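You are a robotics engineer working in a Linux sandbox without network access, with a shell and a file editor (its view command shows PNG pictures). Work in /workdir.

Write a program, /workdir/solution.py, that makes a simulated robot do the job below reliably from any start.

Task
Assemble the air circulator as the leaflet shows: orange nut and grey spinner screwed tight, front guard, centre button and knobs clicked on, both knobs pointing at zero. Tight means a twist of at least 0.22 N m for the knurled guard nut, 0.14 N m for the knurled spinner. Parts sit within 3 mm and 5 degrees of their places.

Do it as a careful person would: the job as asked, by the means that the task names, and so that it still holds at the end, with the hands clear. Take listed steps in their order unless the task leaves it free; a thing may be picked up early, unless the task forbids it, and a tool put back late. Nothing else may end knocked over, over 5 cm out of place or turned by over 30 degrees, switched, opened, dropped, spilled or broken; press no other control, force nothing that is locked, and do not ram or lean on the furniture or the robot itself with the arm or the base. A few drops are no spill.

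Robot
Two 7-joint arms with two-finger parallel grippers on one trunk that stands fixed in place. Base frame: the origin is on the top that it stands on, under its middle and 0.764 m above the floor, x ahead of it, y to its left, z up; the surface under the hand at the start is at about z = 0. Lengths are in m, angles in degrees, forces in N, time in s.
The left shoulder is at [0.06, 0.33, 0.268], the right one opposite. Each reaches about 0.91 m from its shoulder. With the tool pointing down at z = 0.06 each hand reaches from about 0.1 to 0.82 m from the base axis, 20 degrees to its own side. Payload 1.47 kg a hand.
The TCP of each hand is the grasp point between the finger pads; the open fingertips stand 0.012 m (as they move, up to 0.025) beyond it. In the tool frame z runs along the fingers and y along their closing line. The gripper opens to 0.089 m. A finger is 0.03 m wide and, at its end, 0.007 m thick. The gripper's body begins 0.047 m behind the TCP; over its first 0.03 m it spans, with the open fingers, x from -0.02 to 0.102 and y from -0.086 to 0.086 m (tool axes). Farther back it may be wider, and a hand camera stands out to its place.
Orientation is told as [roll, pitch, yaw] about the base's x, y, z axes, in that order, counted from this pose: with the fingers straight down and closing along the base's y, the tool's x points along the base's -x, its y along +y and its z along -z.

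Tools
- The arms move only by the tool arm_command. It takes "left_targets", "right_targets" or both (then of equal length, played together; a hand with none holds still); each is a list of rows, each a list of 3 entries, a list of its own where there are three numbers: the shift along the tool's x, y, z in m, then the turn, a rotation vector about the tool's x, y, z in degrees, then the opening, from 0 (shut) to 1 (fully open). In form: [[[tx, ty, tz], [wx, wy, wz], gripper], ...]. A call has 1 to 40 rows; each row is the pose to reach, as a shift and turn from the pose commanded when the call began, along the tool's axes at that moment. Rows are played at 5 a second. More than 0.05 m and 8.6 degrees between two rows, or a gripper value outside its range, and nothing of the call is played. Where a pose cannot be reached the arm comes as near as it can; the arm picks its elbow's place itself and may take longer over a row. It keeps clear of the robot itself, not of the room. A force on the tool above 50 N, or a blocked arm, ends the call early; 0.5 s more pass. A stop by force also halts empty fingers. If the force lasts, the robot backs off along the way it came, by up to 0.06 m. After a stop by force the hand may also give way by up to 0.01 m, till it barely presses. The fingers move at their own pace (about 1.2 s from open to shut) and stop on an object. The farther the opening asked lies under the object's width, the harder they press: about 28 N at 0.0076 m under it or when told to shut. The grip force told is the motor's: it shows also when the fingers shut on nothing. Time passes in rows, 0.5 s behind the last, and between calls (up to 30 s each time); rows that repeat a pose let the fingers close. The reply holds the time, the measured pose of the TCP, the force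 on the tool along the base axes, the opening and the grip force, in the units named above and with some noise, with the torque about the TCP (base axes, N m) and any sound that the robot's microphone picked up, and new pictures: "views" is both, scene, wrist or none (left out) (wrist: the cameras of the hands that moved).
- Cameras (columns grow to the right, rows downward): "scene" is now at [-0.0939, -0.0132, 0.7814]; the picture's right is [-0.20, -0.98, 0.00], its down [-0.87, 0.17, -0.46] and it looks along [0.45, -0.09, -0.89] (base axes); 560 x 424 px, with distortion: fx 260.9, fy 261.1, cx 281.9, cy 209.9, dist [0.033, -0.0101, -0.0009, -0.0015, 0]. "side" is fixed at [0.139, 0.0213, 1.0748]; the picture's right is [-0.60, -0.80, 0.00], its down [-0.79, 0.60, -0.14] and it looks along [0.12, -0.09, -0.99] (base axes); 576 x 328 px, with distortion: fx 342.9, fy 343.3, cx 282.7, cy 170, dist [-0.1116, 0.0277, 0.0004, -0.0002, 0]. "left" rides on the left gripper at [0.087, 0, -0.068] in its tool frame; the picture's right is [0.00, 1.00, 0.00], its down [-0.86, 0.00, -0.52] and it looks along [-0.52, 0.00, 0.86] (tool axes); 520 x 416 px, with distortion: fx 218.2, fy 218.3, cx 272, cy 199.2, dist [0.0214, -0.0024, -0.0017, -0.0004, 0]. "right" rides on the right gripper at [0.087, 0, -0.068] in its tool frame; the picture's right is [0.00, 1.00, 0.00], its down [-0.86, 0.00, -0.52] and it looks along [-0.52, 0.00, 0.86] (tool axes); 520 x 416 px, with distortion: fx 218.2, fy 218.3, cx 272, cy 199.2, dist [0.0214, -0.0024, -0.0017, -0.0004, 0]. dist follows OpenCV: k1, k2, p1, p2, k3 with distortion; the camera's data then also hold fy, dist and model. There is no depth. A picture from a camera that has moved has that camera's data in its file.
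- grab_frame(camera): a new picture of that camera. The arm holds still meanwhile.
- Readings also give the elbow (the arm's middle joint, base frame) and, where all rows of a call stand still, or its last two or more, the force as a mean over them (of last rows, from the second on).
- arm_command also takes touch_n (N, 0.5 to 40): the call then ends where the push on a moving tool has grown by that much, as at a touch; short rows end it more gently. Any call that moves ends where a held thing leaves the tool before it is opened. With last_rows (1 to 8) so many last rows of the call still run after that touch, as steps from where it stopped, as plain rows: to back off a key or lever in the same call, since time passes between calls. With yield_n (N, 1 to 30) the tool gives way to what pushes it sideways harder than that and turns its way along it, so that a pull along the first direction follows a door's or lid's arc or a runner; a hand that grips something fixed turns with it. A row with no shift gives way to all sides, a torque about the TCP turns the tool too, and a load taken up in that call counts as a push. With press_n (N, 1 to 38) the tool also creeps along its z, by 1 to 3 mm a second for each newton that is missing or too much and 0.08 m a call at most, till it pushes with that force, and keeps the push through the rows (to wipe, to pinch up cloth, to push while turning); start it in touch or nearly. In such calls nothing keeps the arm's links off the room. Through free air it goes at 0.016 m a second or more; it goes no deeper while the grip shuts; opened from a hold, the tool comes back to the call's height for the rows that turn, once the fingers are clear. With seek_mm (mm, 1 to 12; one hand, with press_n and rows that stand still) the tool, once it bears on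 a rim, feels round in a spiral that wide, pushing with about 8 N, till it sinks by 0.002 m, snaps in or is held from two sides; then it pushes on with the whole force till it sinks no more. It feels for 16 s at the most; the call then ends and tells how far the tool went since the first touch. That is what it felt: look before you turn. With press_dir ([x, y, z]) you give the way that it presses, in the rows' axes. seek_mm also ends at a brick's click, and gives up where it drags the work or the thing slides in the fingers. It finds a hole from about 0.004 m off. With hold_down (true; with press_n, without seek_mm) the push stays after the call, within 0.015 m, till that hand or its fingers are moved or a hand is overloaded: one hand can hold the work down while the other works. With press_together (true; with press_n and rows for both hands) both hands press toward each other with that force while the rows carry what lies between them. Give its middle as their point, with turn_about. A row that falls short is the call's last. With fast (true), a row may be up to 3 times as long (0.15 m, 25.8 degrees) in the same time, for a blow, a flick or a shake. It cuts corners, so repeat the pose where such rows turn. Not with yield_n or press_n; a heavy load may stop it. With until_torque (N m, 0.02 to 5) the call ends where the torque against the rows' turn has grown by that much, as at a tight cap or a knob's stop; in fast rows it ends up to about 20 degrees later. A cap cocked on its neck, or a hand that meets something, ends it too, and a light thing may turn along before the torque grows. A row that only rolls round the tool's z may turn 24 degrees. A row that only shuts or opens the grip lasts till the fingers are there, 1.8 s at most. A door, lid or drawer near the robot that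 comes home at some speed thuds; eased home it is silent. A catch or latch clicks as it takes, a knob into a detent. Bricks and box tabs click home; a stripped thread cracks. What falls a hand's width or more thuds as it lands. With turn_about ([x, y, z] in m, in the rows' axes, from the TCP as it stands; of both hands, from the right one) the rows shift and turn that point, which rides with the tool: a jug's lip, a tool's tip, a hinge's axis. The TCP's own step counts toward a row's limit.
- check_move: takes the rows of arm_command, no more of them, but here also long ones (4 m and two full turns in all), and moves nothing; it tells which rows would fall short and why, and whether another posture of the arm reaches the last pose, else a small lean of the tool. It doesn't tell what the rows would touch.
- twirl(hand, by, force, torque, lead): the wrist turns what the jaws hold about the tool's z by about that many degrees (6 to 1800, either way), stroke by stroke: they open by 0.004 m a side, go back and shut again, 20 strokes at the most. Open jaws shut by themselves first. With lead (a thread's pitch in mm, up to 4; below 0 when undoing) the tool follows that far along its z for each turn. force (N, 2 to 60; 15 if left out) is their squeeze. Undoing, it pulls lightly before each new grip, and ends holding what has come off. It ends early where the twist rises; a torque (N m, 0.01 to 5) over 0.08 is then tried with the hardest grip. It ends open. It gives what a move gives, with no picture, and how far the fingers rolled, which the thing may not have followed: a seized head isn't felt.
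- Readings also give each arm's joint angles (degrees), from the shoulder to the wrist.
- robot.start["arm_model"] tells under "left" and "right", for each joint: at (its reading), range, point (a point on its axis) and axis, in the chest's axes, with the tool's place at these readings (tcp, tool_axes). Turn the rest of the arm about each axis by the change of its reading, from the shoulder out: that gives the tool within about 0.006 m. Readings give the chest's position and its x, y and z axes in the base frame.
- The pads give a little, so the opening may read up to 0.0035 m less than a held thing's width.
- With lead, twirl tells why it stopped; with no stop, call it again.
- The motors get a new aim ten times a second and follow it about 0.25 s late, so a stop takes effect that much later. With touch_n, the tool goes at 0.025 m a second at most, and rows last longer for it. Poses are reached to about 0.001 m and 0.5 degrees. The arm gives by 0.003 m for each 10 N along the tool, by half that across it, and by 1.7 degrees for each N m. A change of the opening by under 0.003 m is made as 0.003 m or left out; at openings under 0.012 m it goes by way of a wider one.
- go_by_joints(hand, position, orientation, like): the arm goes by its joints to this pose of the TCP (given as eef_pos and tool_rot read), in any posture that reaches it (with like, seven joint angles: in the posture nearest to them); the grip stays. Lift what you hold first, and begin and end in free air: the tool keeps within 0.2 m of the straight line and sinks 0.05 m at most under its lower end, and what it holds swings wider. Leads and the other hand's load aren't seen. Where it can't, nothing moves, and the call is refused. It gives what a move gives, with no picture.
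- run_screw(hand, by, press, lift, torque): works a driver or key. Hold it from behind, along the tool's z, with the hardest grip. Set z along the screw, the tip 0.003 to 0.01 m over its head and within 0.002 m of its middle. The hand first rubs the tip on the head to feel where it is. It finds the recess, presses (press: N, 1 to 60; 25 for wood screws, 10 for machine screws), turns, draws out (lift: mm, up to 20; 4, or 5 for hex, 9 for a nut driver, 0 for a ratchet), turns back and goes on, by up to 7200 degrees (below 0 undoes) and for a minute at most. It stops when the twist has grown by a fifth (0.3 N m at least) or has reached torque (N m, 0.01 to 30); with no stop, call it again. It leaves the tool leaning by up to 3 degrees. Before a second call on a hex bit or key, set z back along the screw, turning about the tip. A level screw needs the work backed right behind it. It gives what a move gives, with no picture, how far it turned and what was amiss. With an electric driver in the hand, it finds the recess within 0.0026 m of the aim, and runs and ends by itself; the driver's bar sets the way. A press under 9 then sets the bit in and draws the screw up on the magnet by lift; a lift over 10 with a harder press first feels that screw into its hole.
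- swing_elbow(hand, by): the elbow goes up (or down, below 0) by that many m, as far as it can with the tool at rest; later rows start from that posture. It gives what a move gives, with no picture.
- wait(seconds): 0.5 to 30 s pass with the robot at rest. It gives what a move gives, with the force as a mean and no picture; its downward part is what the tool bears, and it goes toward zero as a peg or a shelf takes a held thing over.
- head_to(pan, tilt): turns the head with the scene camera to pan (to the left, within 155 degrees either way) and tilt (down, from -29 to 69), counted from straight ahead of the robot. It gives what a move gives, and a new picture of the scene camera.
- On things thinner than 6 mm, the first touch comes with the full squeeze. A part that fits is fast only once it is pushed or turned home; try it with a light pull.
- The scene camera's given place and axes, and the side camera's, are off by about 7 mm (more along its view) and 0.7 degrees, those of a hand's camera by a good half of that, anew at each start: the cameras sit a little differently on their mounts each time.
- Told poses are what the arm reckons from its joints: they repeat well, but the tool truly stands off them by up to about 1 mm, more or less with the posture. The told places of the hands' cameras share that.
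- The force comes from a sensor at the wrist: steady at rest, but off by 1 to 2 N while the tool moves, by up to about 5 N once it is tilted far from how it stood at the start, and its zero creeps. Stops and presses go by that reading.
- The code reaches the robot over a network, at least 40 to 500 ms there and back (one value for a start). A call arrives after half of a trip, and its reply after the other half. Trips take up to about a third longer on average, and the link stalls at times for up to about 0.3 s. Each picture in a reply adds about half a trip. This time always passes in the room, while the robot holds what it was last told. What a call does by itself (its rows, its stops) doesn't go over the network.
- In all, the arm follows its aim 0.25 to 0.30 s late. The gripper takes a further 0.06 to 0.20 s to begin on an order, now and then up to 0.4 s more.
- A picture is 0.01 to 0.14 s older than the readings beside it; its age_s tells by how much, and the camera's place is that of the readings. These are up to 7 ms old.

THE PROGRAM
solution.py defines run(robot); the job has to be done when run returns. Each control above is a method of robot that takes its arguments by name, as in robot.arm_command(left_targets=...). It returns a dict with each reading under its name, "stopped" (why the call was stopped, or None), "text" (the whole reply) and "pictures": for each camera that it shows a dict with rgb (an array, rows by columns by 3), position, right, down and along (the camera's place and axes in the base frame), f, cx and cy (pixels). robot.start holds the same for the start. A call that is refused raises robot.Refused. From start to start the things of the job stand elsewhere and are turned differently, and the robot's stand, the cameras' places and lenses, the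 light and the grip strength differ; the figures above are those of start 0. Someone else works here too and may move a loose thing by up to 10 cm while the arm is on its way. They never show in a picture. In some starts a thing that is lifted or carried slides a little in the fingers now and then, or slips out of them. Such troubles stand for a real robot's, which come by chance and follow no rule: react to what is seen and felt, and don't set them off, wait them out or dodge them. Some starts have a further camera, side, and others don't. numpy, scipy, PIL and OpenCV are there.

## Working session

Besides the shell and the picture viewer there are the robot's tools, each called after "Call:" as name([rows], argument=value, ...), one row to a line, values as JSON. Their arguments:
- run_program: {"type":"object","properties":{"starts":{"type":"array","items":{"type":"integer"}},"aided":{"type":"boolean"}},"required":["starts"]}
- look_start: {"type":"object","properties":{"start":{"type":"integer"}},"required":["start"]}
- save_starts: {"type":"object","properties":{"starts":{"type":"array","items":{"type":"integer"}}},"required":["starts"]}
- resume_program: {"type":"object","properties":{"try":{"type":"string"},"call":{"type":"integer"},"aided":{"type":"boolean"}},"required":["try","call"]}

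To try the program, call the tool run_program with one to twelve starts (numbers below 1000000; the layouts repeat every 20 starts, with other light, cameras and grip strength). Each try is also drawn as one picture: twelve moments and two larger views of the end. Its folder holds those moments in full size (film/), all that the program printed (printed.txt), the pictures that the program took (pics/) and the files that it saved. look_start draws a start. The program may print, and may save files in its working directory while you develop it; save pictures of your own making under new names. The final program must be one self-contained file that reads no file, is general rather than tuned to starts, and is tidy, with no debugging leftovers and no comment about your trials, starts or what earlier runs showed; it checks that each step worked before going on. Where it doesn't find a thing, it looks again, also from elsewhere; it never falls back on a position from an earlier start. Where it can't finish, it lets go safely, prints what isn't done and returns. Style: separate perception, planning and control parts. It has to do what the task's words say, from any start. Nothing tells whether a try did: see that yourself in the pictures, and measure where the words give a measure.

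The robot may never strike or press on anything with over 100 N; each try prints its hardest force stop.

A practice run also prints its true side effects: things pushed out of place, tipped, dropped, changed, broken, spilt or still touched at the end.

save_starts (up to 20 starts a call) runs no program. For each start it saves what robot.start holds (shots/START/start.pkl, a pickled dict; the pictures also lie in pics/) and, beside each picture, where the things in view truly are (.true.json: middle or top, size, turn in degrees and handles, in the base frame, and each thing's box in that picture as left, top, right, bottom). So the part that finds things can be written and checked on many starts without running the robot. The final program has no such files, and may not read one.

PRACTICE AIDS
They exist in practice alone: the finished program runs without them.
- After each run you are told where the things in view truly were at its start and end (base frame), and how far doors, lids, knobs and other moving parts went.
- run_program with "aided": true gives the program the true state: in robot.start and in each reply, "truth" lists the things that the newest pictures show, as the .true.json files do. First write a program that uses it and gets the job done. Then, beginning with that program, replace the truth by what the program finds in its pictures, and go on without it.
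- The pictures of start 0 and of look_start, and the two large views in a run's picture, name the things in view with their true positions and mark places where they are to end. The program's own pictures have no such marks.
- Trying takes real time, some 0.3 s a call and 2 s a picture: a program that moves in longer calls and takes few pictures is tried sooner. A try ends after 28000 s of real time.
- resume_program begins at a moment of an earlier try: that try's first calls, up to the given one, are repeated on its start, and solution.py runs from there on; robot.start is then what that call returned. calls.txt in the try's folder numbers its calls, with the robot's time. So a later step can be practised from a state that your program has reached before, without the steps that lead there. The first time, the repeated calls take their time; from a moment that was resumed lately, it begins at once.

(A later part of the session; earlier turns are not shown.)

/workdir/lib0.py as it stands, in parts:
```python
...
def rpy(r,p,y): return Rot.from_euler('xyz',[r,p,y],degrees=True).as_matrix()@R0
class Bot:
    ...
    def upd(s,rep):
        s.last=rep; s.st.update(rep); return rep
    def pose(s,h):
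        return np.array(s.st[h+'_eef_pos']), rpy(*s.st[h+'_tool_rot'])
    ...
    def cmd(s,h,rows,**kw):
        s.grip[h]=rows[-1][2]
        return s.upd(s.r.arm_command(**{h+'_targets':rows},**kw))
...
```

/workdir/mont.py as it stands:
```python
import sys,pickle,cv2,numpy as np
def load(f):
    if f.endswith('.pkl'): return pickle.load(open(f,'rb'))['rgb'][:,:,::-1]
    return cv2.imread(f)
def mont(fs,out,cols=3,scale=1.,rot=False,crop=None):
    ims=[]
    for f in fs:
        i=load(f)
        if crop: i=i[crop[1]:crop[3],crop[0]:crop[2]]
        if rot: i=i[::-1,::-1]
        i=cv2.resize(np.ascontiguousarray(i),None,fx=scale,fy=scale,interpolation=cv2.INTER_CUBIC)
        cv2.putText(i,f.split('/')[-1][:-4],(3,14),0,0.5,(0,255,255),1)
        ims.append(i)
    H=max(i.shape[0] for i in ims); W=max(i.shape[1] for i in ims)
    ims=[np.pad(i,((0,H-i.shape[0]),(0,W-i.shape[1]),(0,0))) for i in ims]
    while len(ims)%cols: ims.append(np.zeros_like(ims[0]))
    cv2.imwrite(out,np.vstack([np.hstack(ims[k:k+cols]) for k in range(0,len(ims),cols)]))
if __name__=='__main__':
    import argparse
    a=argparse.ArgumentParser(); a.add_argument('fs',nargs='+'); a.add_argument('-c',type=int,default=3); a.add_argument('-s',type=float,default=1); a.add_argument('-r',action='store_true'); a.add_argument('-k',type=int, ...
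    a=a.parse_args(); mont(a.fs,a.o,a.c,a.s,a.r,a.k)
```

Call:
run_program(starts=[12], aided=true)

```text
start 12: the program ran to its end; ended at 46 s after 53 calls; force stops 0; side effects: none; picture: runs/004_start12/film.png
truly, at the start (base frame, m): fan motor stand middle [0.272, 0.07, 0.082], turned -90.0 degrees; rear fan guard middle [0.36, 0.345, 0.032], turned -90.0 degrees; fan rotor middle [0.204, 0.232, 0.022], turned -90.0 degrees; knurled guard nut middle [0.305, -0.055, 0.015], turned -90.0 degrees; knurled spinner middle [0.21, -0.055, 0.019], turned -90.0 degrees; front fan guard middle [0.36, -0.2, 0.038], turned -90.0 degrees; centre button middle [0.205, -0.13, 0.017], turned -90.0 degrees; fan control knob middle [0.205, 0.36, 0.018], turned -90.0 degrees; fan control knob middle [0.205, -0.22, 0.018], turned -90.0 degrees; air circulator leaflet middle [0.585, 0.15, 0.133], turned -90.0 degrees; air circulator kit board middle [0.295, 0.07, 0.005], turned -90.0 degrees; rubber mallet middle [0.31, -0.4, 0.029], turned 6.0 degrees; tape measure middle [0.57, -0.125, 0.033], turned -60.0 degrees; spray bottle trigger middle [0.617, -0.466, 0.225], turned to -0.0 degrees (shut 0.0, open 20.0)
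truly, at the end (base frame, m): fan motor stand middle [0.272, 0.07, 0.082], turned -90.0 degrees; rear fan guard middle [0.36, 0.345, 0.032], turned -90.0 degrees; fan rotor middle [0.222, 0.256, 0.022], turned -90.0 degrees; knurled guard nut middle [0.305, -0.055, 0.015], turned -90.0 degrees; knurled spinner middle [0.21, -0.055, 0.019], turned -90.0 degrees; front fan guard middle [0.36, -0.2, 0.038], turned -90.0 degrees; centre button middle [0.205, -0.13, 0.017], turned -90.0 degrees; fan control knob middle [0.205, 0.36, 0.018], turned -90.0 degrees; fan control knob middle [0.205, -0.22, 0.018], turned -90.0 degrees; rubber mallet middle [0.31, -0.4, 0.029], turned 6.0 degrees; blue cloth middle [0.45, 0.545, 0.012], its own corners [[0.405, 0.594, 0.003], [0.4, 0.584, 0.009], [0.385, 0.574, 0.009], [0.402, 0.592, 0.021]], 29% lying open; tape measure middle [0.57, -0.125, 0.033], turned -60.0 degrees; air circulator kit board middle [0.295, 0.07, 0.005], turned -90.0 degrees; air circulator leaflet middle [0.585, 0.15, 0.133], turned -90.0 degrees; right tool box catch middle [0.288, -0.577, 0.132], turned to 0.0 degrees (shut 0.0, open 100.0); teal cloth middle [0.585, 0.539, 0.021], its own corners [[0.615, 0.556, 0.003], [0.65, 0.476, 0.013], [0.544, 0.42, 0.005], [0.551, 0.637, 0.007]], 30% lying open
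truly, parts that move: spray bottle trigger turns from 0 (shut) to 20 (open) degrees: -0 at the start, -0 to -0 on the way, -0 at the end; right tool box catch turns from 0 (shut) to 100 (open) degrees: 0 at the start, 0 to 0 on the way, 0 at the end; left tool box catch turns from 0 (shut) to 100 (open) degrees: 0 at the start, 0 to 0 on the way, 0 at the end; tool box lid turns from 0 (shut) to 105 (open) degrees: -0 at the start, -0 to -0 on the way, -0 at the end
st_0 [0.3352, 0.0702, 0.22] [0.2, 0.0, 0.1] [63.4, -17.8, -18.4, 135.5, -6.4, 61.7, -131.1]
st_1 [0.3451, 0.07, 0.1394] [0.1, 0.1, 0.1] [62.8, -9.1, -20.3, 141.9, -4.3, 46.9, -134.2]
st_1b [0.3749, 0.0704, 0.2214] [-0.2, -0.1, 0.0] [61.2, -12.1, -20.4, 130.2, -4.8, 61.0, -136.5]
st_2 [0.3093, 0.0395, 0.2191] [-0.3, -0.2, -80.4] [128.4, -47.2, -64.3, 131.8, -42.4, 77.3, -175.4]
st_3 [0.3123, 0.0316, 0.1396] [0.2, 0.3, -79.9] [137.0, -52.6, -77.5, 136.4, -55.1, 71.6, -168.2]
st_3b [0.3051, 0.0708, 0.2205] [-0.1, -0.4, -79.9] [125.5, -56.9, -60.6, 135.6, -47.2, 83.7, -172.2]
st_4 [0.2929, 0.0678, 0.2208] [-0.2, 0.1, -112.6] [173.0, -115.8, -38.5, 130.1, -77.4, 145.1, -175.4]
st_5 [0.2919, 0.0678, 0.2206] [-0.1, 0.2, -112.6] [173.0, -115.7, -38.6, 130.3, -77.2, 145.0, -175.2]
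st_5b [0.2919, 0.0676, 0.2219] [-0.1, 0.2, -113.1] [173.1, -115.5, -38.5, 130.1, -77.1, 145.0, -175.6]
pin_0 [0.1993, 0.0507, 0.1994] [0.1, 0.1, -90.0] [164.9, -103.4, -52.2, 140.6, -67.8, 124.0, -142.2]
pin_1 [0.2001, 0.0496, 0.0699] [0.0, 0.3, -90.0] [147.0, -95.3, -79.4, 152.0, -82.9, 99.9, -150.9]
pin_2 [0.1996, 0.0508, 0.2006] [0.0, -0.2, -90.1] [153.5, -88.5, -56.7, 142.3, -61.8, 108.1, -149.3]
ro_0 [0.2183, 0.218, 0.1491] [0.0, -0.2, -44.6] [102.4, -100.0, -52.4, 166.8, -55.2, 107.8, -133.3]
ro_1 [0.2392, 0.1968, 0.0548] [-0.1, 0.3, -45.1] [99.1, -93.2, -80.2, 169.9, -80.6, 95.0, -136.0]
ro_2 [0.2172, 0.2174, 0.1504] [0.0, -0.2, -45.2] [100.0, -97.0, -51.5, 167.2, -53.6, 104.7, -135.6]
rg_0 [0.3911, 0.3462, 0.1501] [-0.1, 0.4, 0.1] [88.2, -92.2, -65.6, 143.4, -70.9, 106.1, -126.0]
rg_1 [0.4099, 0.344, 0.0749] [0.0, 0.0, 0.0] [87.7, -95.4, -79.1, 145.0, -84.2, 100.7, -127.3]
rg_2 [0.4393, 0.345, 0.1509] [0.0, -0.2, 0.0] [95.2, -90.0, -68.2, 135.1, -74.3, 105.1, -127.6]
kn_0 [0.2554, 0.3599, 0.1185] [0.0, -0.3, -0.1] [53.7, -99.3, -60.1, 170.2, -62.2, 103.9, -135.2]
kn_1 [0.2445, 0.3604, 0.0409] [0.1, 0.2, 0.0] [40.6, -94.2, -83.3, 178.0, -83.4, 94.6, -141.4]
fg_0 [0.3906, -0.2003, 0.1698] [-0.2, 0.2, -0.1] [70.1, -25.7, -46.4, 144.2, -22.2, 56.5, -140.5]
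fg_1 [0.4101, -0.2004, 0.0896] [0.3, -0.1, 0.0] [77.6, -8.4, -58.3, 147.6, -11.4, 37.2, -151.3]
nu_0 [0.3353, -0.0555, 0.12] [-0.2, -0.3, 0.0] [88.2, -7.9, -43.2, 142.8, -8.4, 43.2, -128.5]
bu_0 [0.2542, -0.1291, 0.0801] [0.2, 0.3, -0.1] [79.2, -26.2, -38.5, 165.0, -25.3, 38.9, -116.0]
bu_1 [0.2457, -0.1301, 0.0402] [0.0, -0.1, 0.4] [81.6, -16.7, -40.9, 167.9, -24.7, 26.9, -116.2]
```

```bash
cd /workdir; D=runs/004_start12; python3 mont.py $D/st_{0,1,1b,2,3}.pkl $D/pin_1.pkl -c 3 -s 1.6 -k 90 0 450 320
```

```text
(no output)
```

View /workdir/v/m.png

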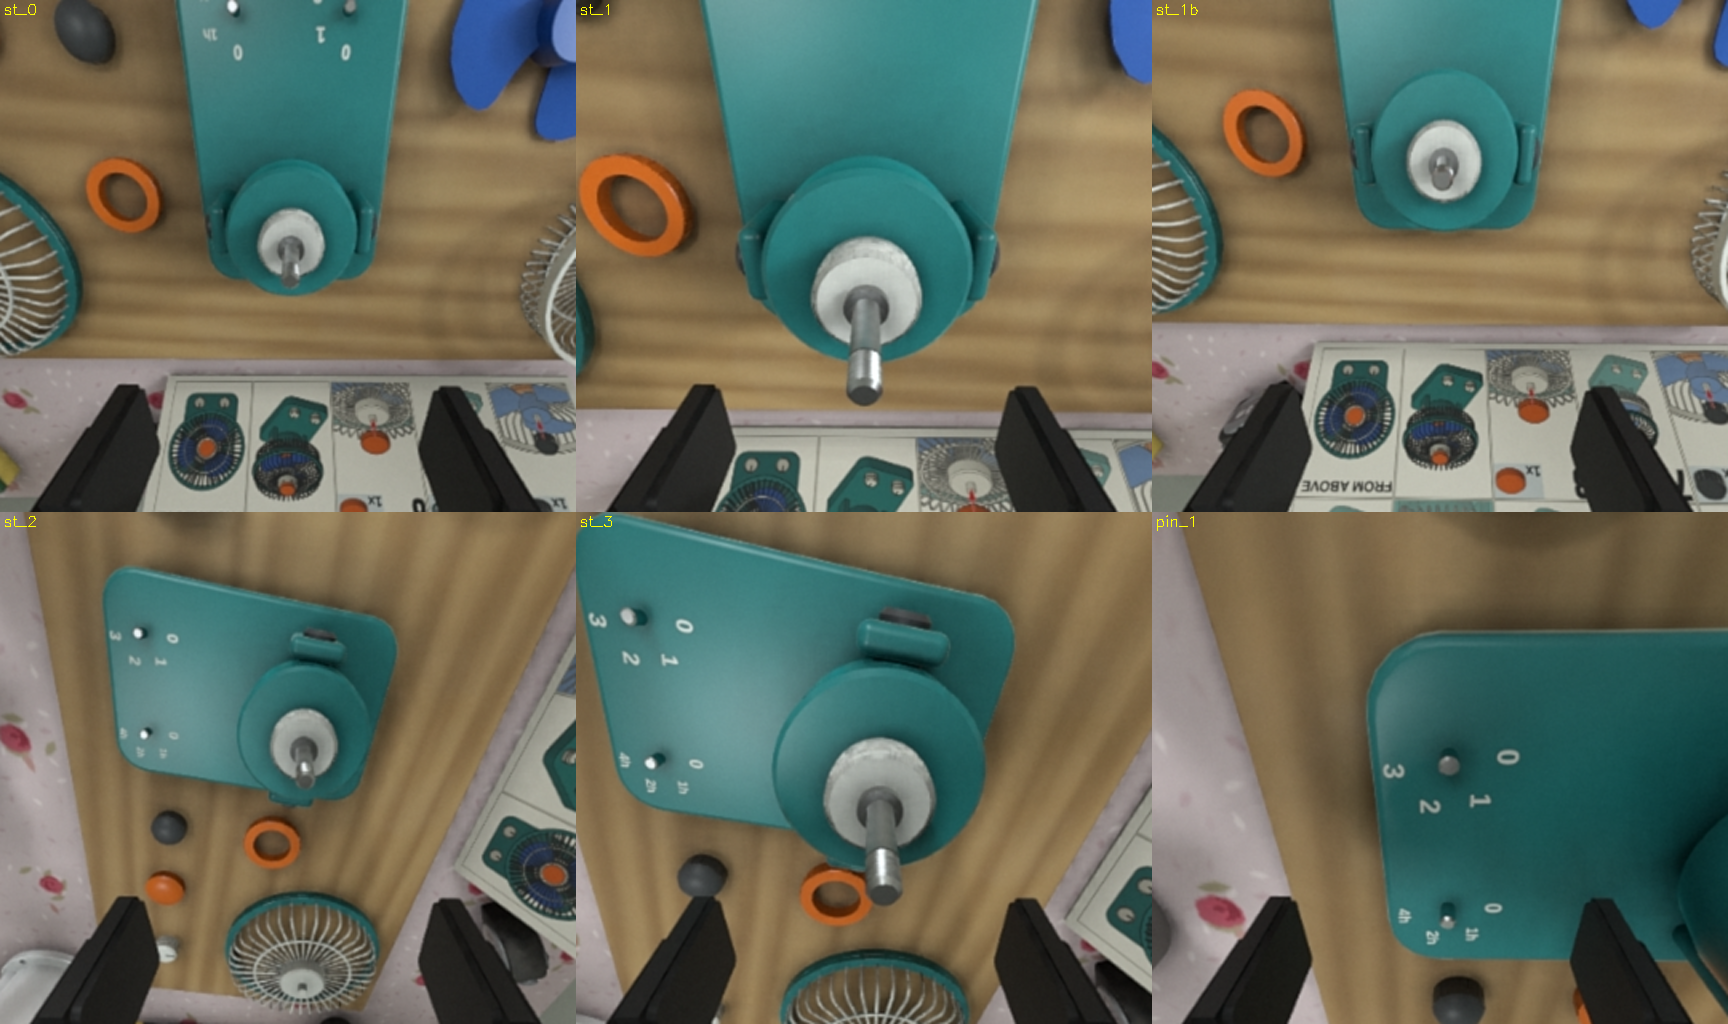

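```bash
cd /workdir; D=runs/004_start12; python3 mont.py $D/{ro_1,rg_0,rg_1,kn_1,fg_0,fg_1,nu_0,bu_0,bu_1}.pkl -c 3 -s 1.5 -k 70 0 470 340 -o v/m2.png
```

```text
(no output)
```

View /workdir/v/m2.png

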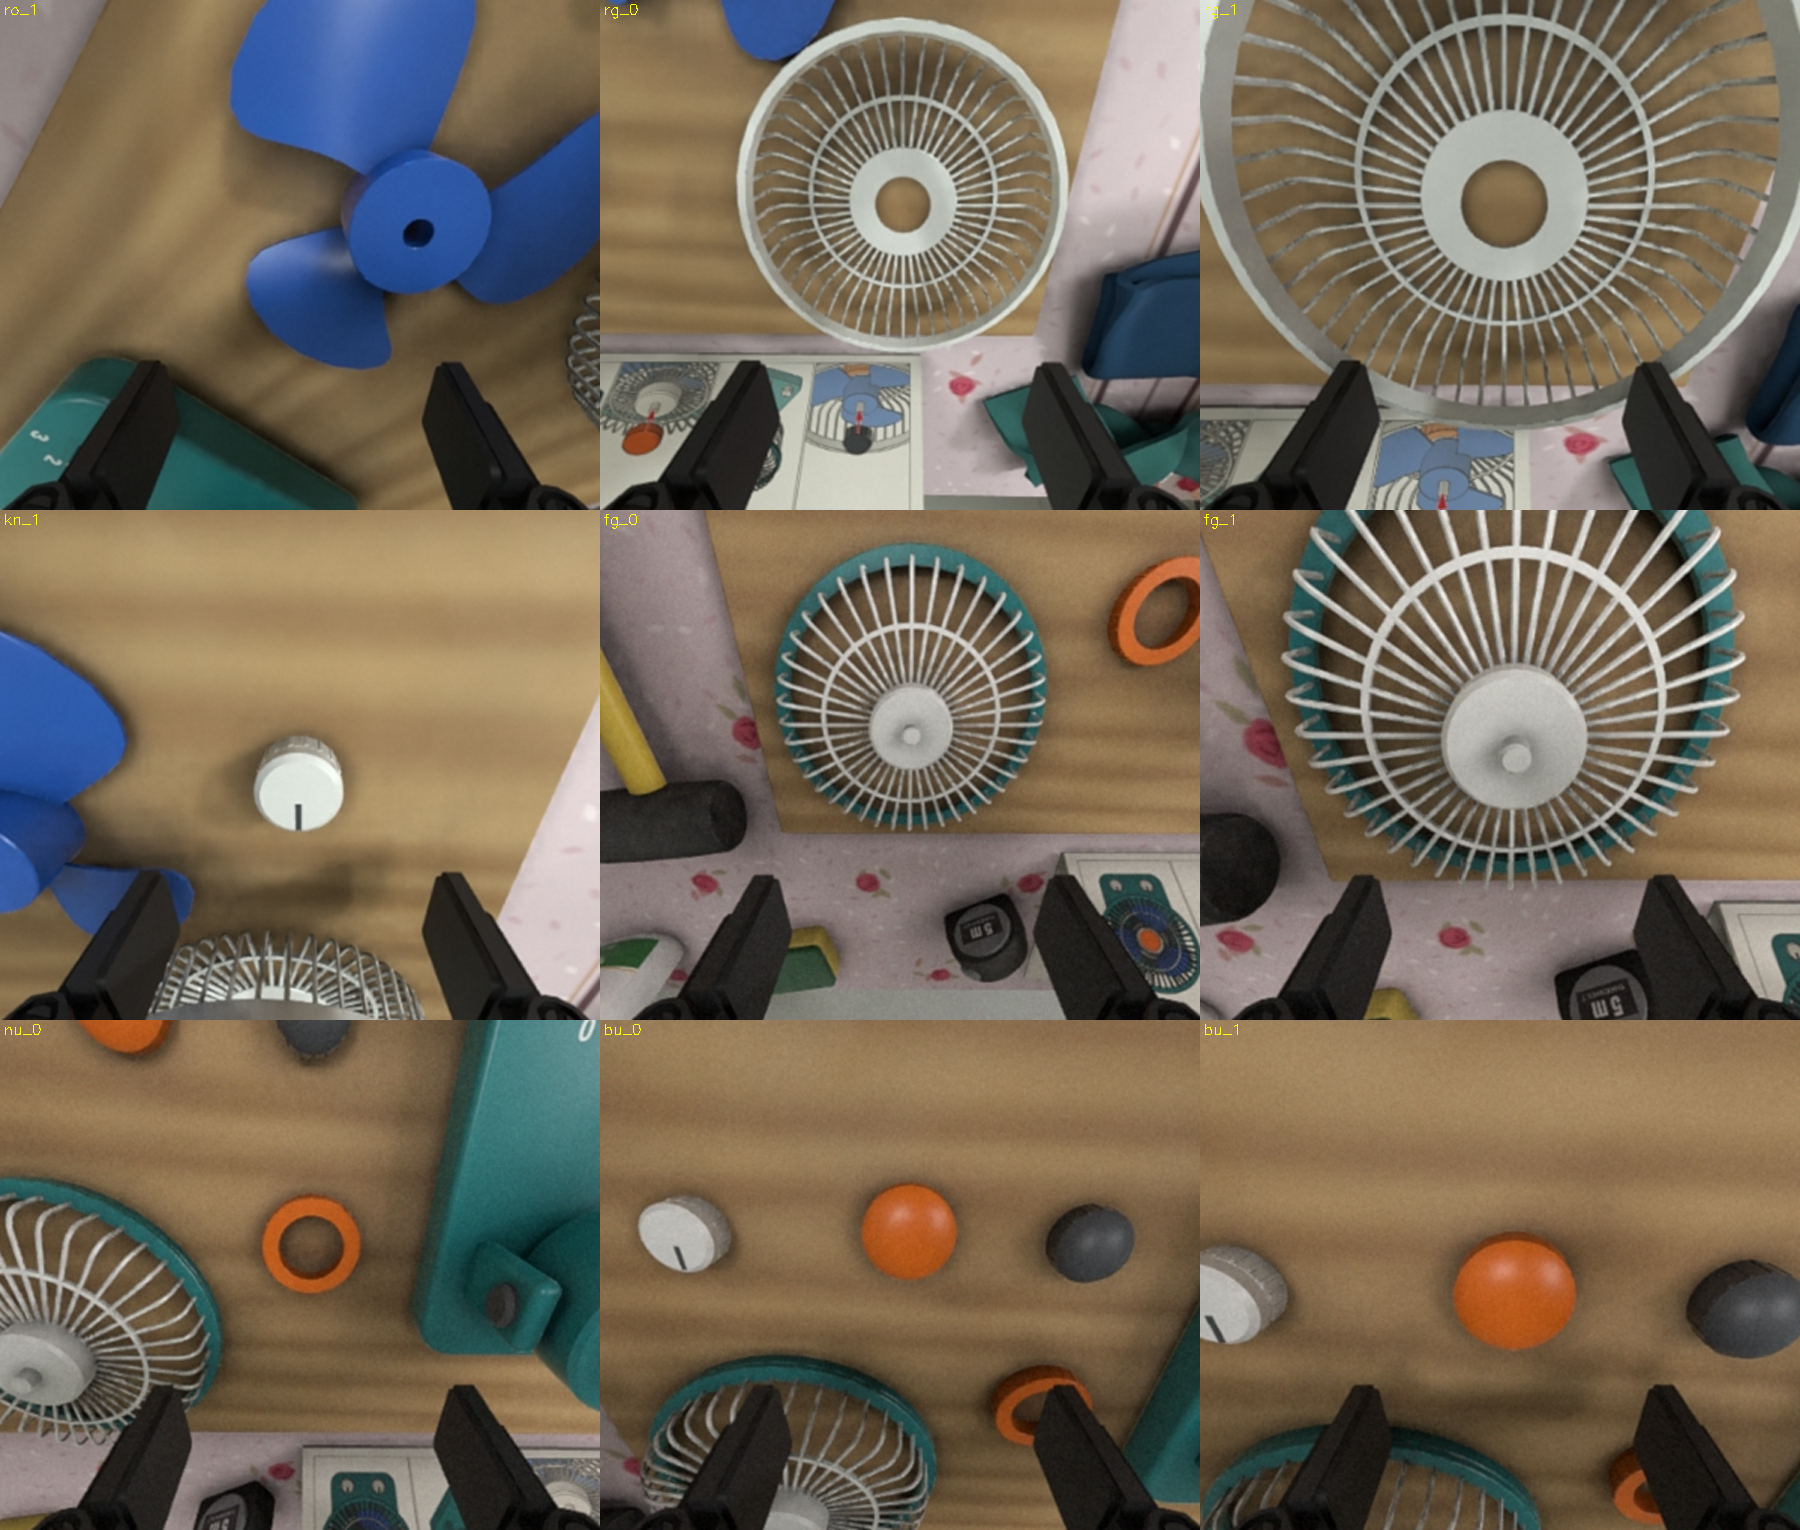

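```bash
cd /workdir; python3 -c "
import pickle,numpy as np
from lib0 import *
np.set_printoptions(precision=4,suppress=True,linewidth=200)
for s in range(0,20):
    d=pickle.load(open(f'shots/{s}/start.pkl','rb'))
    for h in ['left','right']:
        p=d['pictures'][h]; R=rpy(*d[h+'_tool_rot'])
        if h=='left' and s<6: print(s,h,R.T@(p['position']-d[h+'_eef_pos']),R.T@p['along'],p['f'],p['cx'],p['cy'],p['dist'],p['rgb'].shape,p['model'])
    print(s,d['left_joint angles'],d['right_joint angles'],d['pictures']['left']['f'],d['pictures']['scene']['f'],d['pictures']['scene']['model'],d['pictures']['scene']['position'])
"
```

```text
0 left [ 0.0877 -0.0011 -0.0675] [-0.5178  0.0018  0.8555] 218.2 272.0 199.2 [ 0.0214 -0.0024 -0.0017 -0.0004  0.    ] (416, 520, 3) radial
0 [43.3, 1.9, 4.3, 98.8, -0.1, 79.4, -132.4] [-50.7, -37.7, 19.5, 124.7, 11.8, 91.3, 145.2] 218.2 260.9 radial [-0.0939 -0.0132  0.7814]
1 left [ 0.0851 -0.0007 -0.0675] [-0.5156  0.0002  0.8568] 218.2 272.0 199.2 [ 0.0214 -0.0024 -0.0017 -0.0004  0.    ] (416, 520, 3) radial
1 [61.3, -25.6, -23.6, 124.5, -10.2, 79.4, -138.2] [81.1, -28.8, -50.0, 126.0, -22.5, 74.7, -138.9] 218.2 293.0 radial [-0.0905  0.0013  0.7833]
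2 left [ 0.0865 -0.0012 -0.0678] [-0.5152 -0.0014  0.8571] 218.2 272.0 199.2 [ 0.0214 -0.0024 -0.0017 -0.0004  0.    ] (416, 520, 3) radial
2 [59.3, -22.3, -20.9, 119.0, -7.8, 82.1, -139.1] [78.0, -36.2, -46.0, 125.1, -25.4, 82.7, -138.3] 218.2 233.5 radial [-0.0926  0.0094  0.7819]
3 left [ 0.0857  0.0013 -0.0673] [-0.5174  0.0009  0.8557] 218.2 272.0 199.2 [ 0.0214 -0.0024 -0.0017 -0.0004  0.    ] (416, 520, 3) radial
3 [61.9, -29.3, -23.9, 123.0, -11.7, 84.1, -138.4] [61.4, -29.1, -24.3, 126.7, -11.7, 80.4, -138.2] 218.2 217.3 radial [-0.0864  0.0057  0.7876]
4 left [ 0.088   0.0001 -0.0673] [-0.5173 -0.0008  0.8558] 218.2 272.0 199.2 [ 0.0214 -0.0024 -0.0017 -0.0004  0.    ] (416, 520, 3) radial
4 [36.7, -25.1, -16.5, 127.0, -7.1, 77.2, -156.8] [83.3, -17.7, -51.2, 120.3, -14.5, 71.7, -141.8] 218.2 220.3 radial [-0.0945  0.0176  0.7816]
5 left [ 0.0855  0.0004 -0.0675] [-0.5159 -0.001   0.8566] 218.2 272.0 199.2 [ 0.0214 -0.0024 -0.0017 -0.0004  0.    ] (416, 520, 3) radial
5 [49.8, -17.7, -12.6, 124.2, -4.0, 73.2, -141.0] [75.0, -41.5, -44.7, 129.5, -28.0, 83.7, -138.2] 218.2 291.1 radial [-0.0891  0.0097  0.7853]
6 [31.6, 11.8, 10.9, 81.6, -2.2, 86.9, -137.6] [-61.5, -30.5, 28.0, 123.1, 13.9, 84.5, 141.7] 218.2 213.1 radial [-0.0921 -0.0157  0.7836]
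7 [40.3, -10.2, -12.6, 118.4, -2.4, 71.6, -151.4] [62.5, -37.5, -25.0, 125.8, -15.0, 88.8, -137.7] 218.2 213.7 radial [-0.0872  0.0071  0.7869]
8 [44.3, 5.9, 6.1, 99.4, -0.7, 74.7, -129.5] [-57.3, -27.0, 17.7, 116.0, 7.9, 89.9, 138.6] 218.2 283.1 radial [-0.0911 -0.0149  0.7842]
9 [38.3, -18.0, -15.4, 127.3, -4.9, 70.0, -154.2] [61.8, -36.0, -25.0, 127.3, -14.4, 86.2, -137.9] 218.2 285.8 radial [-0.0929  0.0126  0.7822]
10 [31.3, 12.0, 11.9, 86.6, -2.5, 81.6, -136.7] [-58.4, -24.0, 21.9, 123.9, 8.9, 78.6, 140.0] 218.2 216.4 radial [-0.0938 -0.0371  0.7899]
11 [35.4, 13.2, 7.6, 96.9, -1.9, 70.0, -136.5] [-54.6, -38.5, 25.1, 128.1, 15.4, 87.7, 144.9] 218.2 251.5 radial [-0.0953 -0.0246  0.783 ]
12 [61.1, -22.3, -22.7, 122.2, -8.6, 78.7, -138.3] [62.7, -32.7, -24.6, 121.6, -13.0, 88.7, -138.1] 218.2 249.4 radial [-0.0933  0.0025  0.7808]
13 [47.7, 8.2, 4.1, 88.8, -0.7, 83.0, -128.1] [-55.0, -30.7, 22.3, 118.5, 11.2, 90.3, 144.4] 218.2 281.9 radial [-0.0921 -0.0253  0.7863]
14 [14.7, 15.1, 23.5, 79.9, -6.1, 86.4, -142.3] [-61.5, -24.6, 34.1, 117.0, 13.6, 84.0, 148.7] 218.2 228.9 radial [-0.0943 -0.0116  0.7808]
15 [53.9, -2.7, 2.2, 95.1, 0.1, 87.7, -124.0] [-54.6, -33.0, 30.9, 129.7, 16.5, 79.9, 149.2] 218.2 258.1 radial [-0.0948 -0.0205  0.7823]
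16 [30.8, 9.9, 10.6, 91.1, -1.8, 79.1, -138.4] [-86.2, -14.9, -2.2, 111.4, -0.6, 83.4, 91.7] 218.2 266.7 radial [-0.0942 -0.0261  0.7845]
17 [37.9, -16.0, -1.5, 115.3, -0.4, 80.8, -143.5] [72.4, -45.0, -41.3, 127.4, -27.8, 89.5, -139.2] 218.2 215.0 radial [-0.0888 -0.0017  0.7849]
18 [61.0, -34.5, -23.4, 121.9, -13.1, 90.3, -138.9] [62.0, -22.0, -23.0, 119.7, -8.6, 80.9, -138.1] 218.2 221.0 radial [-0.09    0.0125  0.7848]
19 [32.6, -11.2, 6.0, 110.1, 1.1, 81.1, -141.7] [62.8, -38.8, -24.7, 123.3, -15.2, 92.8, -137.7] 218.2 255.1 radial [-0.0899  0.0064  0.7841]
```

View /workdir/runs/004_start12/film.png

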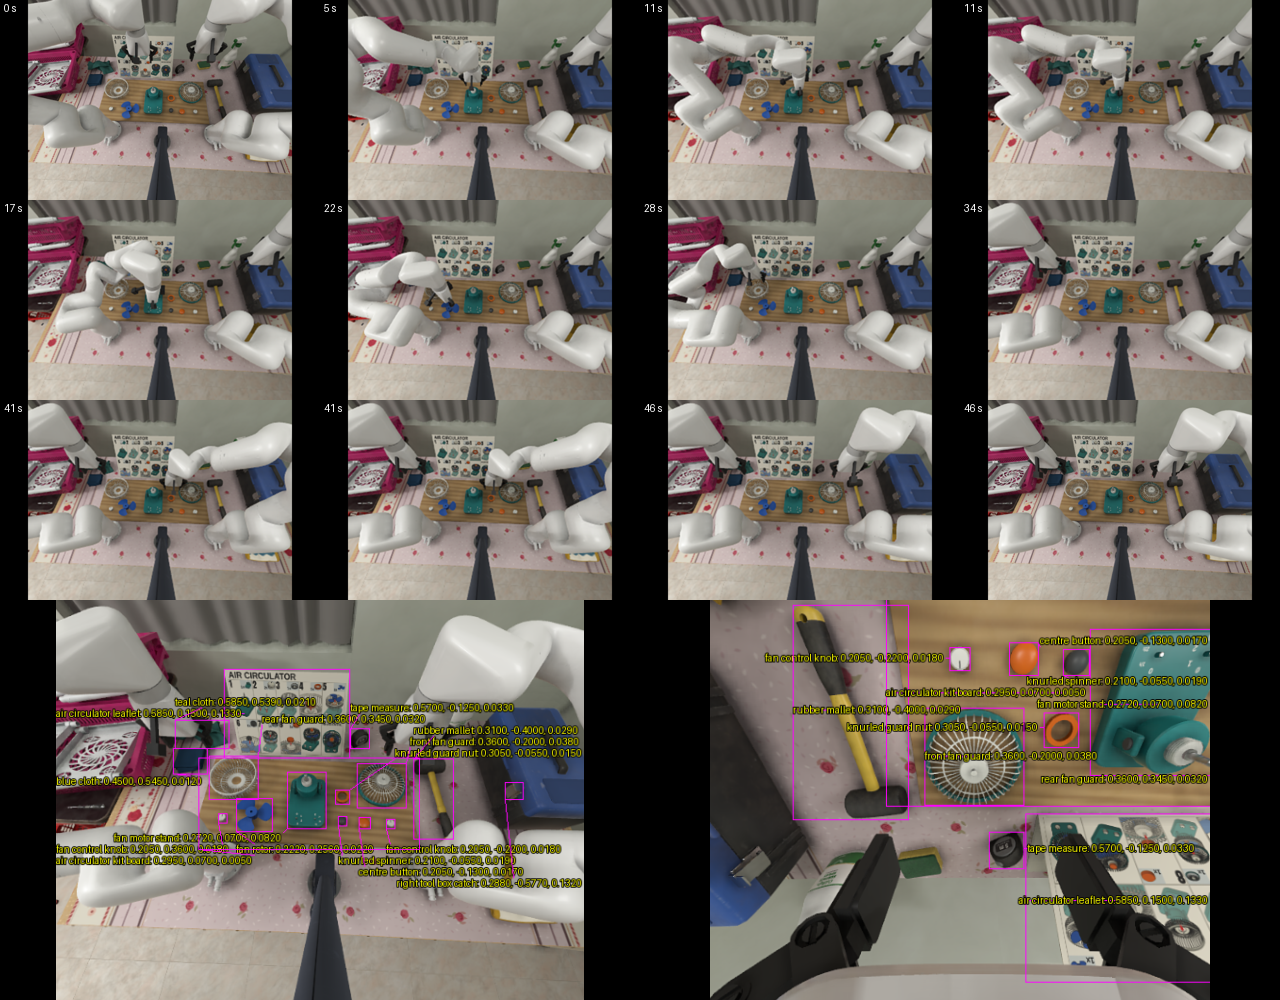

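```bash
cd /workdir; cat > geo.py <<'E'
import numpy as np, cv2, pickle
from scipy.spatial.transform import Rotation as Rot
from scipy.optimize import least_squares
from scipy.ndimage import map_coordinates, gaussian_filter
np.set_printoptions(precision=4,suppress=True,linewidth=200)
R0=np.diag([-1.,1,-1])
def rpy(r,p,y): return Rot.from_euler('xyz',[r,p,y],degrees=True).as_matrix()@R0
class V:
    def __init__(s,d,corr=None):
        if isinstance(d,str): d=pickle.load(open(d,'rb'))
        s.d=d; s.rgb=d['rgb']; s.p0=np.array(d['position']); s.R0=np.array([d['right'],d['down'],d['along']]).T
        u,_,vt=np.linalg.svd(s.R0); s.R0=u@vt
        s.set(np.zeros(6) if corr is None else corr)
    def set(s,c):
        s.p=s.p0+s.R0@c[:3]; s.R=s.R0@Rot.from_rotvec(c[3:]).as_matrix(); return s
    def proj(s,P):
        d=s.d; Q=(np.asarray(P,float)-s.p)@s.R; x=Q[...,0]/Q[...,2]; y=Q[...,1]/Q[...,2]
        k1,k2,p1,p2,k3=d['dist']; r=x*x+y*y; f=1+r*(k1+r*(k2+r*k3))
        return np.stack([d['f']*(x*f+2*p1*x*y+p2*(r+2*x*x))+d['cx'],d['fy']*(y*f+p1*(r+2*y*y)+2*p2*x*y)+d['cy']],-1)
    def ray(s,uv):
        d=s.d; K=np.array([[d['f'],0,d['cx']],[0,d['fy'],d['cy']],[0,0,1]])
        n=cv2.undistortPoints(np.asarray(uv,float).reshape(-1,1,2),K,np.array(d['dist'])).reshape(-1,2)
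        return np.c_[n,np.ones(len(n))]@s.R.T
    def plane(s,uv,z):
        r=s.ray(uv); return s.p+r*((z-s.p[2])/r[:,2])[:,None]
    def ortho(s,c,half,z,res):
        g=np.arange(-half,half+1e-9,res); X,Y=np.meshgrid(c[0]-g,c[1]-g,indexing='ij')
        uv=s.proj(np.stack([X,Y,np.full_like(X,z)],-1)).astype(np.float32)
        return cv2.remap(s.rgb,uv[...,0],uv[...,1],cv2.INTER_CUBIC)
def circ(c,r,n=72):
    a=np.arange(n)*2*np.pi/n
    return np.array(c)+r*np.c_[np.cos(a),np.sin(a),0*a]
def draw(v,curves,scale=3,crop=None):
    im=cv2.resize(v.rgb[:,:,::-1],None,fx=scale,fy=scale,interpolation=cv2.INTER_CUBIC)
    for c in curves:
        for u in (v.proj(c)+.5)*scale-.5:
            if np.all(np.abs(u)<1e4): cv2.circle(im,tuple(np.round(u).astype(int)),1,(0,0,255),-1)
    if crop: im=im[crop[1]*scale:crop[3]*scale,crop[0]*scale:crop[2]*scale]
    return im
E
python3 -c "
from geo import *
import glob
for f in sorted(glob.glob('runs/004_start12/*.pkl')):
    v=V(f); st=v.d['st']; h='left' if np.linalg.norm(v.p-st['left_eef_pos'])<.15 else 'right'
    R=rpy(*st[h+'_tool_rot']); print(f[-10:],h,R.T@(v.p-st[h+'_eef_pos']),Rot.from_matrix(R.T@v.R).as_euler('zyx',degrees=True),v.d['age_s'])
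"

```

```text
2/bu_0.pkl right [ 0.0861 -0.0005 -0.0672] [ 89.9981 -31.1378  -0.0231] 0.123
2/bu_1.pkl right [ 0.086  -0.0007 -0.0672] [ 90.0508 -31.139   -0.0096] 0.105
2/fg_0.pkl right [ 0.086  -0.0006 -0.0674] [ 89.9973 -31.1383  -0.105 ] 0.128
2/fg_1.pkl right [ 0.0861 -0.0005 -0.0673] [ 90.0472 -31.1439  -0.0417] 0.109
2/kn_0.pkl left [ 0.0859  0.0009 -0.0679] [ 89.9653 -31.0548  -0.0536] 0.119
2/kn_1.pkl left [ 0.086   0.0012 -0.0675] [ 89.999  -31.1623  -0.0115] 0.127
2/nu_0.pkl right [ 0.0862 -0.0002 -0.0671] [ 90.0947 -31.0596   0.0175] 0.132
/pin_0.pkl left [ 0.0876  0.0004 -0.0677] [ 90.0764 -31.0765   0.1514] 0.128
/pin_1.pkl left [ 0.088   0.0006 -0.0676] [ 90.08   -31.1635   0.0871] 0.119
/pin_2.pkl left [ 0.0874  0.0003 -0.0674] [ 90.0529 -31.1234   0.0726] 0.104
2/rg_0.pkl left [ 0.0862  0.001  -0.0676] [ 90.0654 -31.1553   0.038 ] 0.111
2/rg_1.pkl left [ 0.0861  0.001  -0.0672] [ 90.065  -31.1672  -0.0231] 0.126
2/rg_2.pkl left [ 0.0859  0.0012 -0.0673] [ 90.0984 -31.0644  -0.015 ] 0.118
2/ro_0.pkl left [ 0.087   0.0012 -0.0679] [ 90.0564 -31.0832   0.0292] 0.117
2/ro_1.pkl left [ 0.0873  0.0012 -0.0675] [ 90.113  -31.1467   0.0742] 0.109
2/ro_2.pkl left [ 0.0872  0.0013 -0.0676] [ 90.0279 -31.073    0.0498] 0.111
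2/st_0.pkl left [ 0.0862  0.0013 -0.0674] [ 90.1171 -31.0564   0.0721] 0.133
2/st_1.pkl left [ 0.0861  0.001  -0.0677] [ 90.0187 -31.1307   0.0182] 0.114
/st_1b.pkl left [ 0.0862  0.0008 -0.0677] [ 90.0001 -31.1517  -0.0305] 0.106
2/st_2.pkl left [ 0.0877  0.0007 -0.0676] [ 89.9764 -31.0888   0.0137] 0.128
2/st_3.pkl left [ 0.0878  0.0008 -0.0677] [ 90.0509 -31.1418   0.046 ] 0.113
/st_3b.pkl left [ 0.0873  0.0007 -0.0676] [ 90.0119 -31.0571   0.0155] 0.105
2/st_4.pkl left [ 0.0875  0.0003 -0.0674] [ 90.084  -31.1153   0.06  ] 0.129
2/st_5.pkl left [ 0.0877  0.0003 -0.0679] [ 90.057  -31.1452   0.1045] 0.121
/st_5b.pkl left [ 0.0879  0.0001 -0.0674] [ 90.0338 -31.1665   0.0958] 0.113
```

```bash
cd /workdir; cat >> geo.py <<'E'
def tri(vs,uvs):
    A=np.zeros((3,3)); b=np.zeros(3)
    for v,u in zip(vs,uvs):
        r=v.ray([u])[0]; r/=np.linalg.norm(r); M=np.eye(3)-np.outer(r,r); A+=M; b+=M@v.p
    P=np.linalg.solve(A,b)
    return P,[np.round(v.proj(P)-u,1) for v,u in zip(vs,uvs)]
E
python3 -c "
from geo import *
D='runs/004_start12/'
vs={k:V(D+k+'.pkl') for k in ['st_0','st_1','st_1b','st_2','st_3','pin_1']}
def px(k,x,y):
    i=list(vs).index(k); return np.array([(x-576*(i%3)+.5)/1.6-.5+90,(y-512*(i//3)+.5)/1.6-.5])
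def T(n,**o): print(n,*tri([vs[k] for k in o],[px(k,*u) for k,u in o.items()]))
T('tip',st_0=(290,277),st_1=(864,393),st_1b=(1442,178),st_2=(305,779),st_3=(885,889))
T('boss',st_0=(291,248),st_1=(866,302),st_1b=(1444,163),st_2=(304,749),st_3=(880,803))
T('pinL',st_0=(351,7),st_2=(138,633),st_3=(631,616),pin_1=(1449,766))
T('pinR',st_0=(233,7),st_2=(144,734),st_3=(652,763),pin_1=(1447,922))
T('0L',st_0=(346,52),st_2=(172,638),st_3=(684,626),pin_1=(1508,758))
T('0R',st_0=(238,52),st_2=(174,735),st_3=(696,764),pin_1=(1493,908))
"

```

```text
tip [0.3105 0.0707 0.1512] [array([-0.3,  0.3]), array([ 1.7, -2.1]), array([ 0.4, -1.6]), array([0.6, 0.7]), array([2. , 1.5])]
boss [0.3109 0.0711 0.1112] [array([-0.4, -0.9]), array([1.2, 0.3]), array([-0.1, -0.8]), array([ 0.3, -0.2]), array([1.7, 1.3])]
pinL [0.2038 0.1022 0.0409] [array([-1.5, -1.6]), array([-0.1, -0.5]), array([-1.2, -0.4]), array([ 3.5, -1.9])]
pinR [0.2037 0.0402 0.0415] [array([-1.2, -2. ]), array([-0.4, -0.2]), array([-0.6, -0.3]), array([ 3.1, -1.3])]
0L [0.2218 0.1021 0.0341] [array([-1.2, -1.3]), array([-0.3, -0.1]), array([-0.2, -0.5]), array([ 2.9, -1.8])]
0R [0.2219 0.0403 0.0341] [array([-1.1, -1.3]), array([-0.7, -0. ]), array([-0.1, -0.4]), array([ 2.7, -1.2])]
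```

```bash
cd /workdir; cat > kin.py <<'E'
import numpy as np
from scipy.spatial.transform import Rotation as Rot
R0=np.diag([-1.,1,-1])
def rpy(r,p,y): return Rot.from_euler('xyz',[r,p,y],degrees=True).as_matrix()@R0
def rot(axis,deg):
    a=np.radians(deg); x,y,z=axis; K=np.array([[0,-z,y],[z,0,-x],[-y,x,0]])
    return np.eye(3)+np.sin(a)*K+(1-np.cos(a))*K@K
class Kin:
    def __init__(s,start,h):
        m=start['arm_model'][h]; C=np.array(start['chest axes']).T; c=np.array(start['chest position'])
        s.at=np.array(m['at']); s.rng=np.array(m['range'])
        s.pt=np.array(m['point'])@C.T+c; s.ax=np.array(m['axis'])@C.T; s.ax/=np.linalg.norm(s.ax,axis=1)[:,None]
        s.tcp=C@m['tcp']+c; s.R=C@np.array(m['tool_axes']).T
    def fk(s,q):
        R=np.eye(3); t=np.zeros(3); P=[]; A=[]
        for i in range(7):
            P.append(R@s.pt[i]+t); A.append(R@s.ax[i])
            Ri=rot(s.ax[i],q[i]-s.at[i]); t=t+R@(s.pt[i]-Ri@s.pt[i]); R=R@Ri
        return R@s.tcp+t,R@s.R,np.array(P),np.array(A)
    def ik(s,p,R,q0):
        q=np.array(q0,float); free=[0,1,3,4,5,6]
        for _ in range(60):
            t,Rt,P,A=s.fk(q)
            e=np.r_[p-t,0.3*Rot.from_matrix(R@Rt.T).as_rotvec()]
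            if np.linalg.norm(e)<1e-4: return q
            J=np.vstack([np.cross(A,t-P).T,0.3*A.T])[:,free]
            d=np.degrees(np.linalg.solve(J.T@J+1e-4*np.eye(6),J.T@e))
            q[free]+=d*min(1,20/np.abs(d).max())
        return None
E
python3 -c "
from kin import *
import pickle
np.set_printoptions(precision=3,suppress=True,linewidth=200)
d=pickle.load(open('shots/12/start.pkl','rb'))
for h,sg in [('left',1),('right',-1)]:
    k=Kin(d,h)
    print(k.fk(np.zeros(7)))
    for p in [(0.31,0.07,0.15),(0.31,0.07,0.3),(0.205,0.36,0.03),(0.205,0.33,0.03),(0.205,0.33,0.3),(0.204,0.232,0.04),(0.36,0.345,0.06),(0.31,-0.23,0.15),(0.31,-0.23,0.3),(0.205,-0.36,0.03)]:
        p=np.array(p)*[1,sg,1]; az=np.degrees(np.arctan2(p[1]-0.33*sg,p[0]-0.06))
        q=k.ik(p,rpy(0,0,az+180),[-sg*az,0,0,110,0,70,0]); print(h,p,round(az),q, None if q is None else k.fk(q)[2][3])
"

```

```text
(array([-0.041,  0.33 ,  1.15 ]), array([[-1., -0.,  0.],
       [ 0., -1., -0.],
       [ 0., -0.,  1.]]), array([[ 0.06 ,  0.33 ,  0.268],
       [ 0.06 ,  0.33 ,  0.268],
       [ 0.06 ,  0.33 ,  0.561],
       [ 0.113,  0.33 ,  0.561],
       [ 0.035,  0.33 ,  0.903],
       [ 0.035,  0.33 ,  0.903],
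       [-0.041,  0.33 ,  1.   ]]), array([[ 0.,  0., -1.],
       [ 0.,  1.,  0.],
       [-0.,  0., -1.],
       [ 0.,  1.,  0.],
       [-0.,  0., -1.],
       [ 0.,  1.,  0.],
       [-0.,  0., -1.]]))
left [0.31 0.07 0.15] -46 [ 46.112 -14.753   0.    146.051  -0.006  48.696  -0.009] [0.043 0.347 0.565]
left [0.31 0.07 0.3 ] -46 [ 46.111 -23.033   0.    127.619  -0.005  75.41   -0.01 ] [0.014 0.378 0.558]
left [0.205 0.36  0.03 ] 12 [-11.719 -60.016   0.    194.171  -0.006  45.842  -0.03 ] [-0.163  0.284  0.46 ]
left [0.205 0.33  0.03 ] 0 [ -0.031 -63.536   0.    194.991  -0.006  48.545  -0.032] [-0.179  0.33   0.445]
left [0.205 0.33  0.3  ] 0 [ -0.037 -69.992   0.    151.136  -0.004  98.85   -0.036] [-0.197  0.33   0.417]
left [0.204 0.232 0.04 ] -34 [ 34.216 -45.566   0.    187.899  -0.006  37.667  -0.021] [-0.083  0.427  0.51 ]
left [0.36  0.345 0.06 ] 3 [ -2.881 -12.735   0.    162.87   -0.007  29.862  -0.016] [0.047 0.329 0.565]
left [ 0.31 -0.23  0.15] -66 [65.936 31.648  0.    86.444 -0.008 61.899 -0.001] [0.141 0.149 0.49 ]
left [ 0.31 -0.23  0.3 ] -66 [65.936 29.387  0.    65.27  -0.007 85.338 -0.002] [0.137 0.157 0.497]
left [ 0.205 -0.36   0.03 ] -78 [78.128 63.586  0.    51.383 -0.01  65.026  0.001] [0.119 0.05  0.351]
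(array([-0.041, -0.33 ,  1.15 ]), array([[-1., -0.,  0.],
       [ 0., -1., -0.],
       [ 0., -0.,  1.]]), array([[ 0.06 , -0.33 ,  0.268],
       [ 0.06 , -0.33 ,  0.268],
       [ 0.06 , -0.33 ,  0.561],
       [ 0.112, -0.33 ,  0.561],
       [ 0.035, -0.33 ,  0.903],
       [ 0.035, -0.33 ,  0.903],
       [-0.041, -0.33 ,  1.   ]]), array([[ 0.,  0.,  1.],
       [ 0.,  1.,  0.],
       [-0.,  0.,  1.],
       [ 0.,  1.,  0.],
       [ 0., -0.,  1.],
       [ 0.,  1.,  0.],
       [ 0., -0.,  1.]]))
right [ 0.31 -0.07  0.15] 46 [ 46.124 -14.735   0.    146.028   0.001  48.701   0.001] [ 0.044 -0.347  0.565]
right [ 0.31 -0.07  0.3 ] 46 [ 46.125 -23.022   0.    127.606   0.001  75.411  -0.   ] [ 0.014 -0.378  0.558]
right [ 0.205 -0.36   0.03 ] -12 [-11.68  -60.173   0.    194.189   0.003  45.981   0.011] [-0.163 -0.284  0.459]
right [ 0.205 -0.33   0.03 ] 0 [  0.011 -63.67    0.    195.001   0.003  48.669   0.011] [-0.179 -0.33   0.445]
right [ 0.205 -0.33   0.3  ] 0 [  0.013 -70.021   0.    151.133   0.002  98.882   0.01 ] [-0.198 -0.33   0.417]
right [ 0.204 -0.232  0.04 ] 34 [ 34.24  -45.549   0.    187.875   0.002  37.674   0.005] [-0.083 -0.427  0.51 ]
right [ 0.36  -0.345  0.06 ] -3 [ -2.857 -12.743   0.    162.869  -0.001  29.87    0.009] [ 0.047 -0.329  0.565]
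right [0.31 0.23 0.15] 66 [65.943 31.665  0.    86.421  0.001 61.904 -0.003] [ 0.141 -0.149  0.49 ]
right [0.31 0.23 0.3 ] 66 [65.944 29.394  0.    65.268  0.    85.332 -0.004] [ 0.137 -0.157  0.497]
right [0.205 0.36  0.03 ] 78 [78.132 63.604  0.    51.357  0.002 65.034 -0.005] [ 0.119 -0.05   0.351]
```

```bash
cd /workdir; cat > solution.py <<'E'
import sys,os
sys.path.insert(0,'/workdir')
from lib0 import *
from kin import Kin
def run(robot):
    b=Bot(robot)
    K={h:Kin(robot.start,h) for h in('left','right')}
    def gj(h,p,yaw=None):
        sg=1 if h=='left' else -1
        p=np.array(p); az=np.degrees(np.arctan2(p[1]-0.33*sg,p[0]-0.06))
        if yaw is None: yaw=az+180
        yaw=(yaw+180)%360-180
        q=K[h].ik(p,rpy(0,0,yaw),[-sg*az,0,0,110,0,70,0])
        q[6]=(q[6]+180)%360-180
        t=b.st['clock']
        r=b.upd(robot.go_by_joints(hand=h,position=list(map(float,p)),orientation=[0,0,float(yaw)],like=list(map(float,q))))
        print(h,p,yaw,np.round(q),r['stopped'],r[h+'_eef_pos'],r[h+'_tool_rot'],r[h+'_joint angles'],r['clock']-t)
    gj('left',[0.3,0.6,0.42])
    print(b.last['text'][:300])
    gj('right',[0.31,0.07,0.3])
    for i in range(2):
        r=b.upd(robot.wait(seconds=0.5)); print(r['right_eef_pos'],r['right_tool_rot'])
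    def rel(d,w=(0,0,0)):
        r=b.cmd('right',[[list(d),list(w),1.]]); print(d,w,r['right_eef_pos'],r['right_tool_rot'],r['right_joint angles'])
        r=b.upd(robot.wait(seconds=0.5)); print('    ',r['right_eef_pos'],r['right_tool_rot'],r['right_contact_force'])
    rel([0,0,0.04]); rel([0,0,0]); rel([0,0,0.0005]); rel([0,0,0.0005]);rel([0,0,-0.0005]); rel([0,0,-0.0005]); rel([0,0,-0.04]); rel([0,0,0],[0,0,20]); rel([0,0,0],[0,0,-20]);rel([0,0,0],[0.3,0,0]);rel([0,0,0],[-0.3,0,0])
    def chk(h,p,yaw):
        p0,Rc=b.pose(h); R=rpy(0,0,yaw); w=Rot.from_matrix(Rc.T@R).as_rotvec(degrees=True)
        rows=[[list(map(float,Rc.T@(np.array([p[0],p[1],z])-p0))),list(map(float,w)),0.6] for z in (0.25,0.12,p[2])]
        r=robot.check_move(**{h+'_targets':rows}); print(h,p,yaw,r['text'][:600]); return r
    for y in [0.3,0.36,0.42,0.46]:
        for yaw in [180,225,-90]:
            r=chk('right',(0.205,y,0.03),yaw)
    print(r.keys())
    gj('right',[0.3,-0.6,0.42])
    gj('left',[0.35,0.33,0.3])
    for y in [0.2,0.232,0.3,0.36,0.42,0.46]:
            r=chk('left',(0.205,y,0.03),180)
    robot.grab_frame(camera='scene')
E
```

```text
(no output)
```

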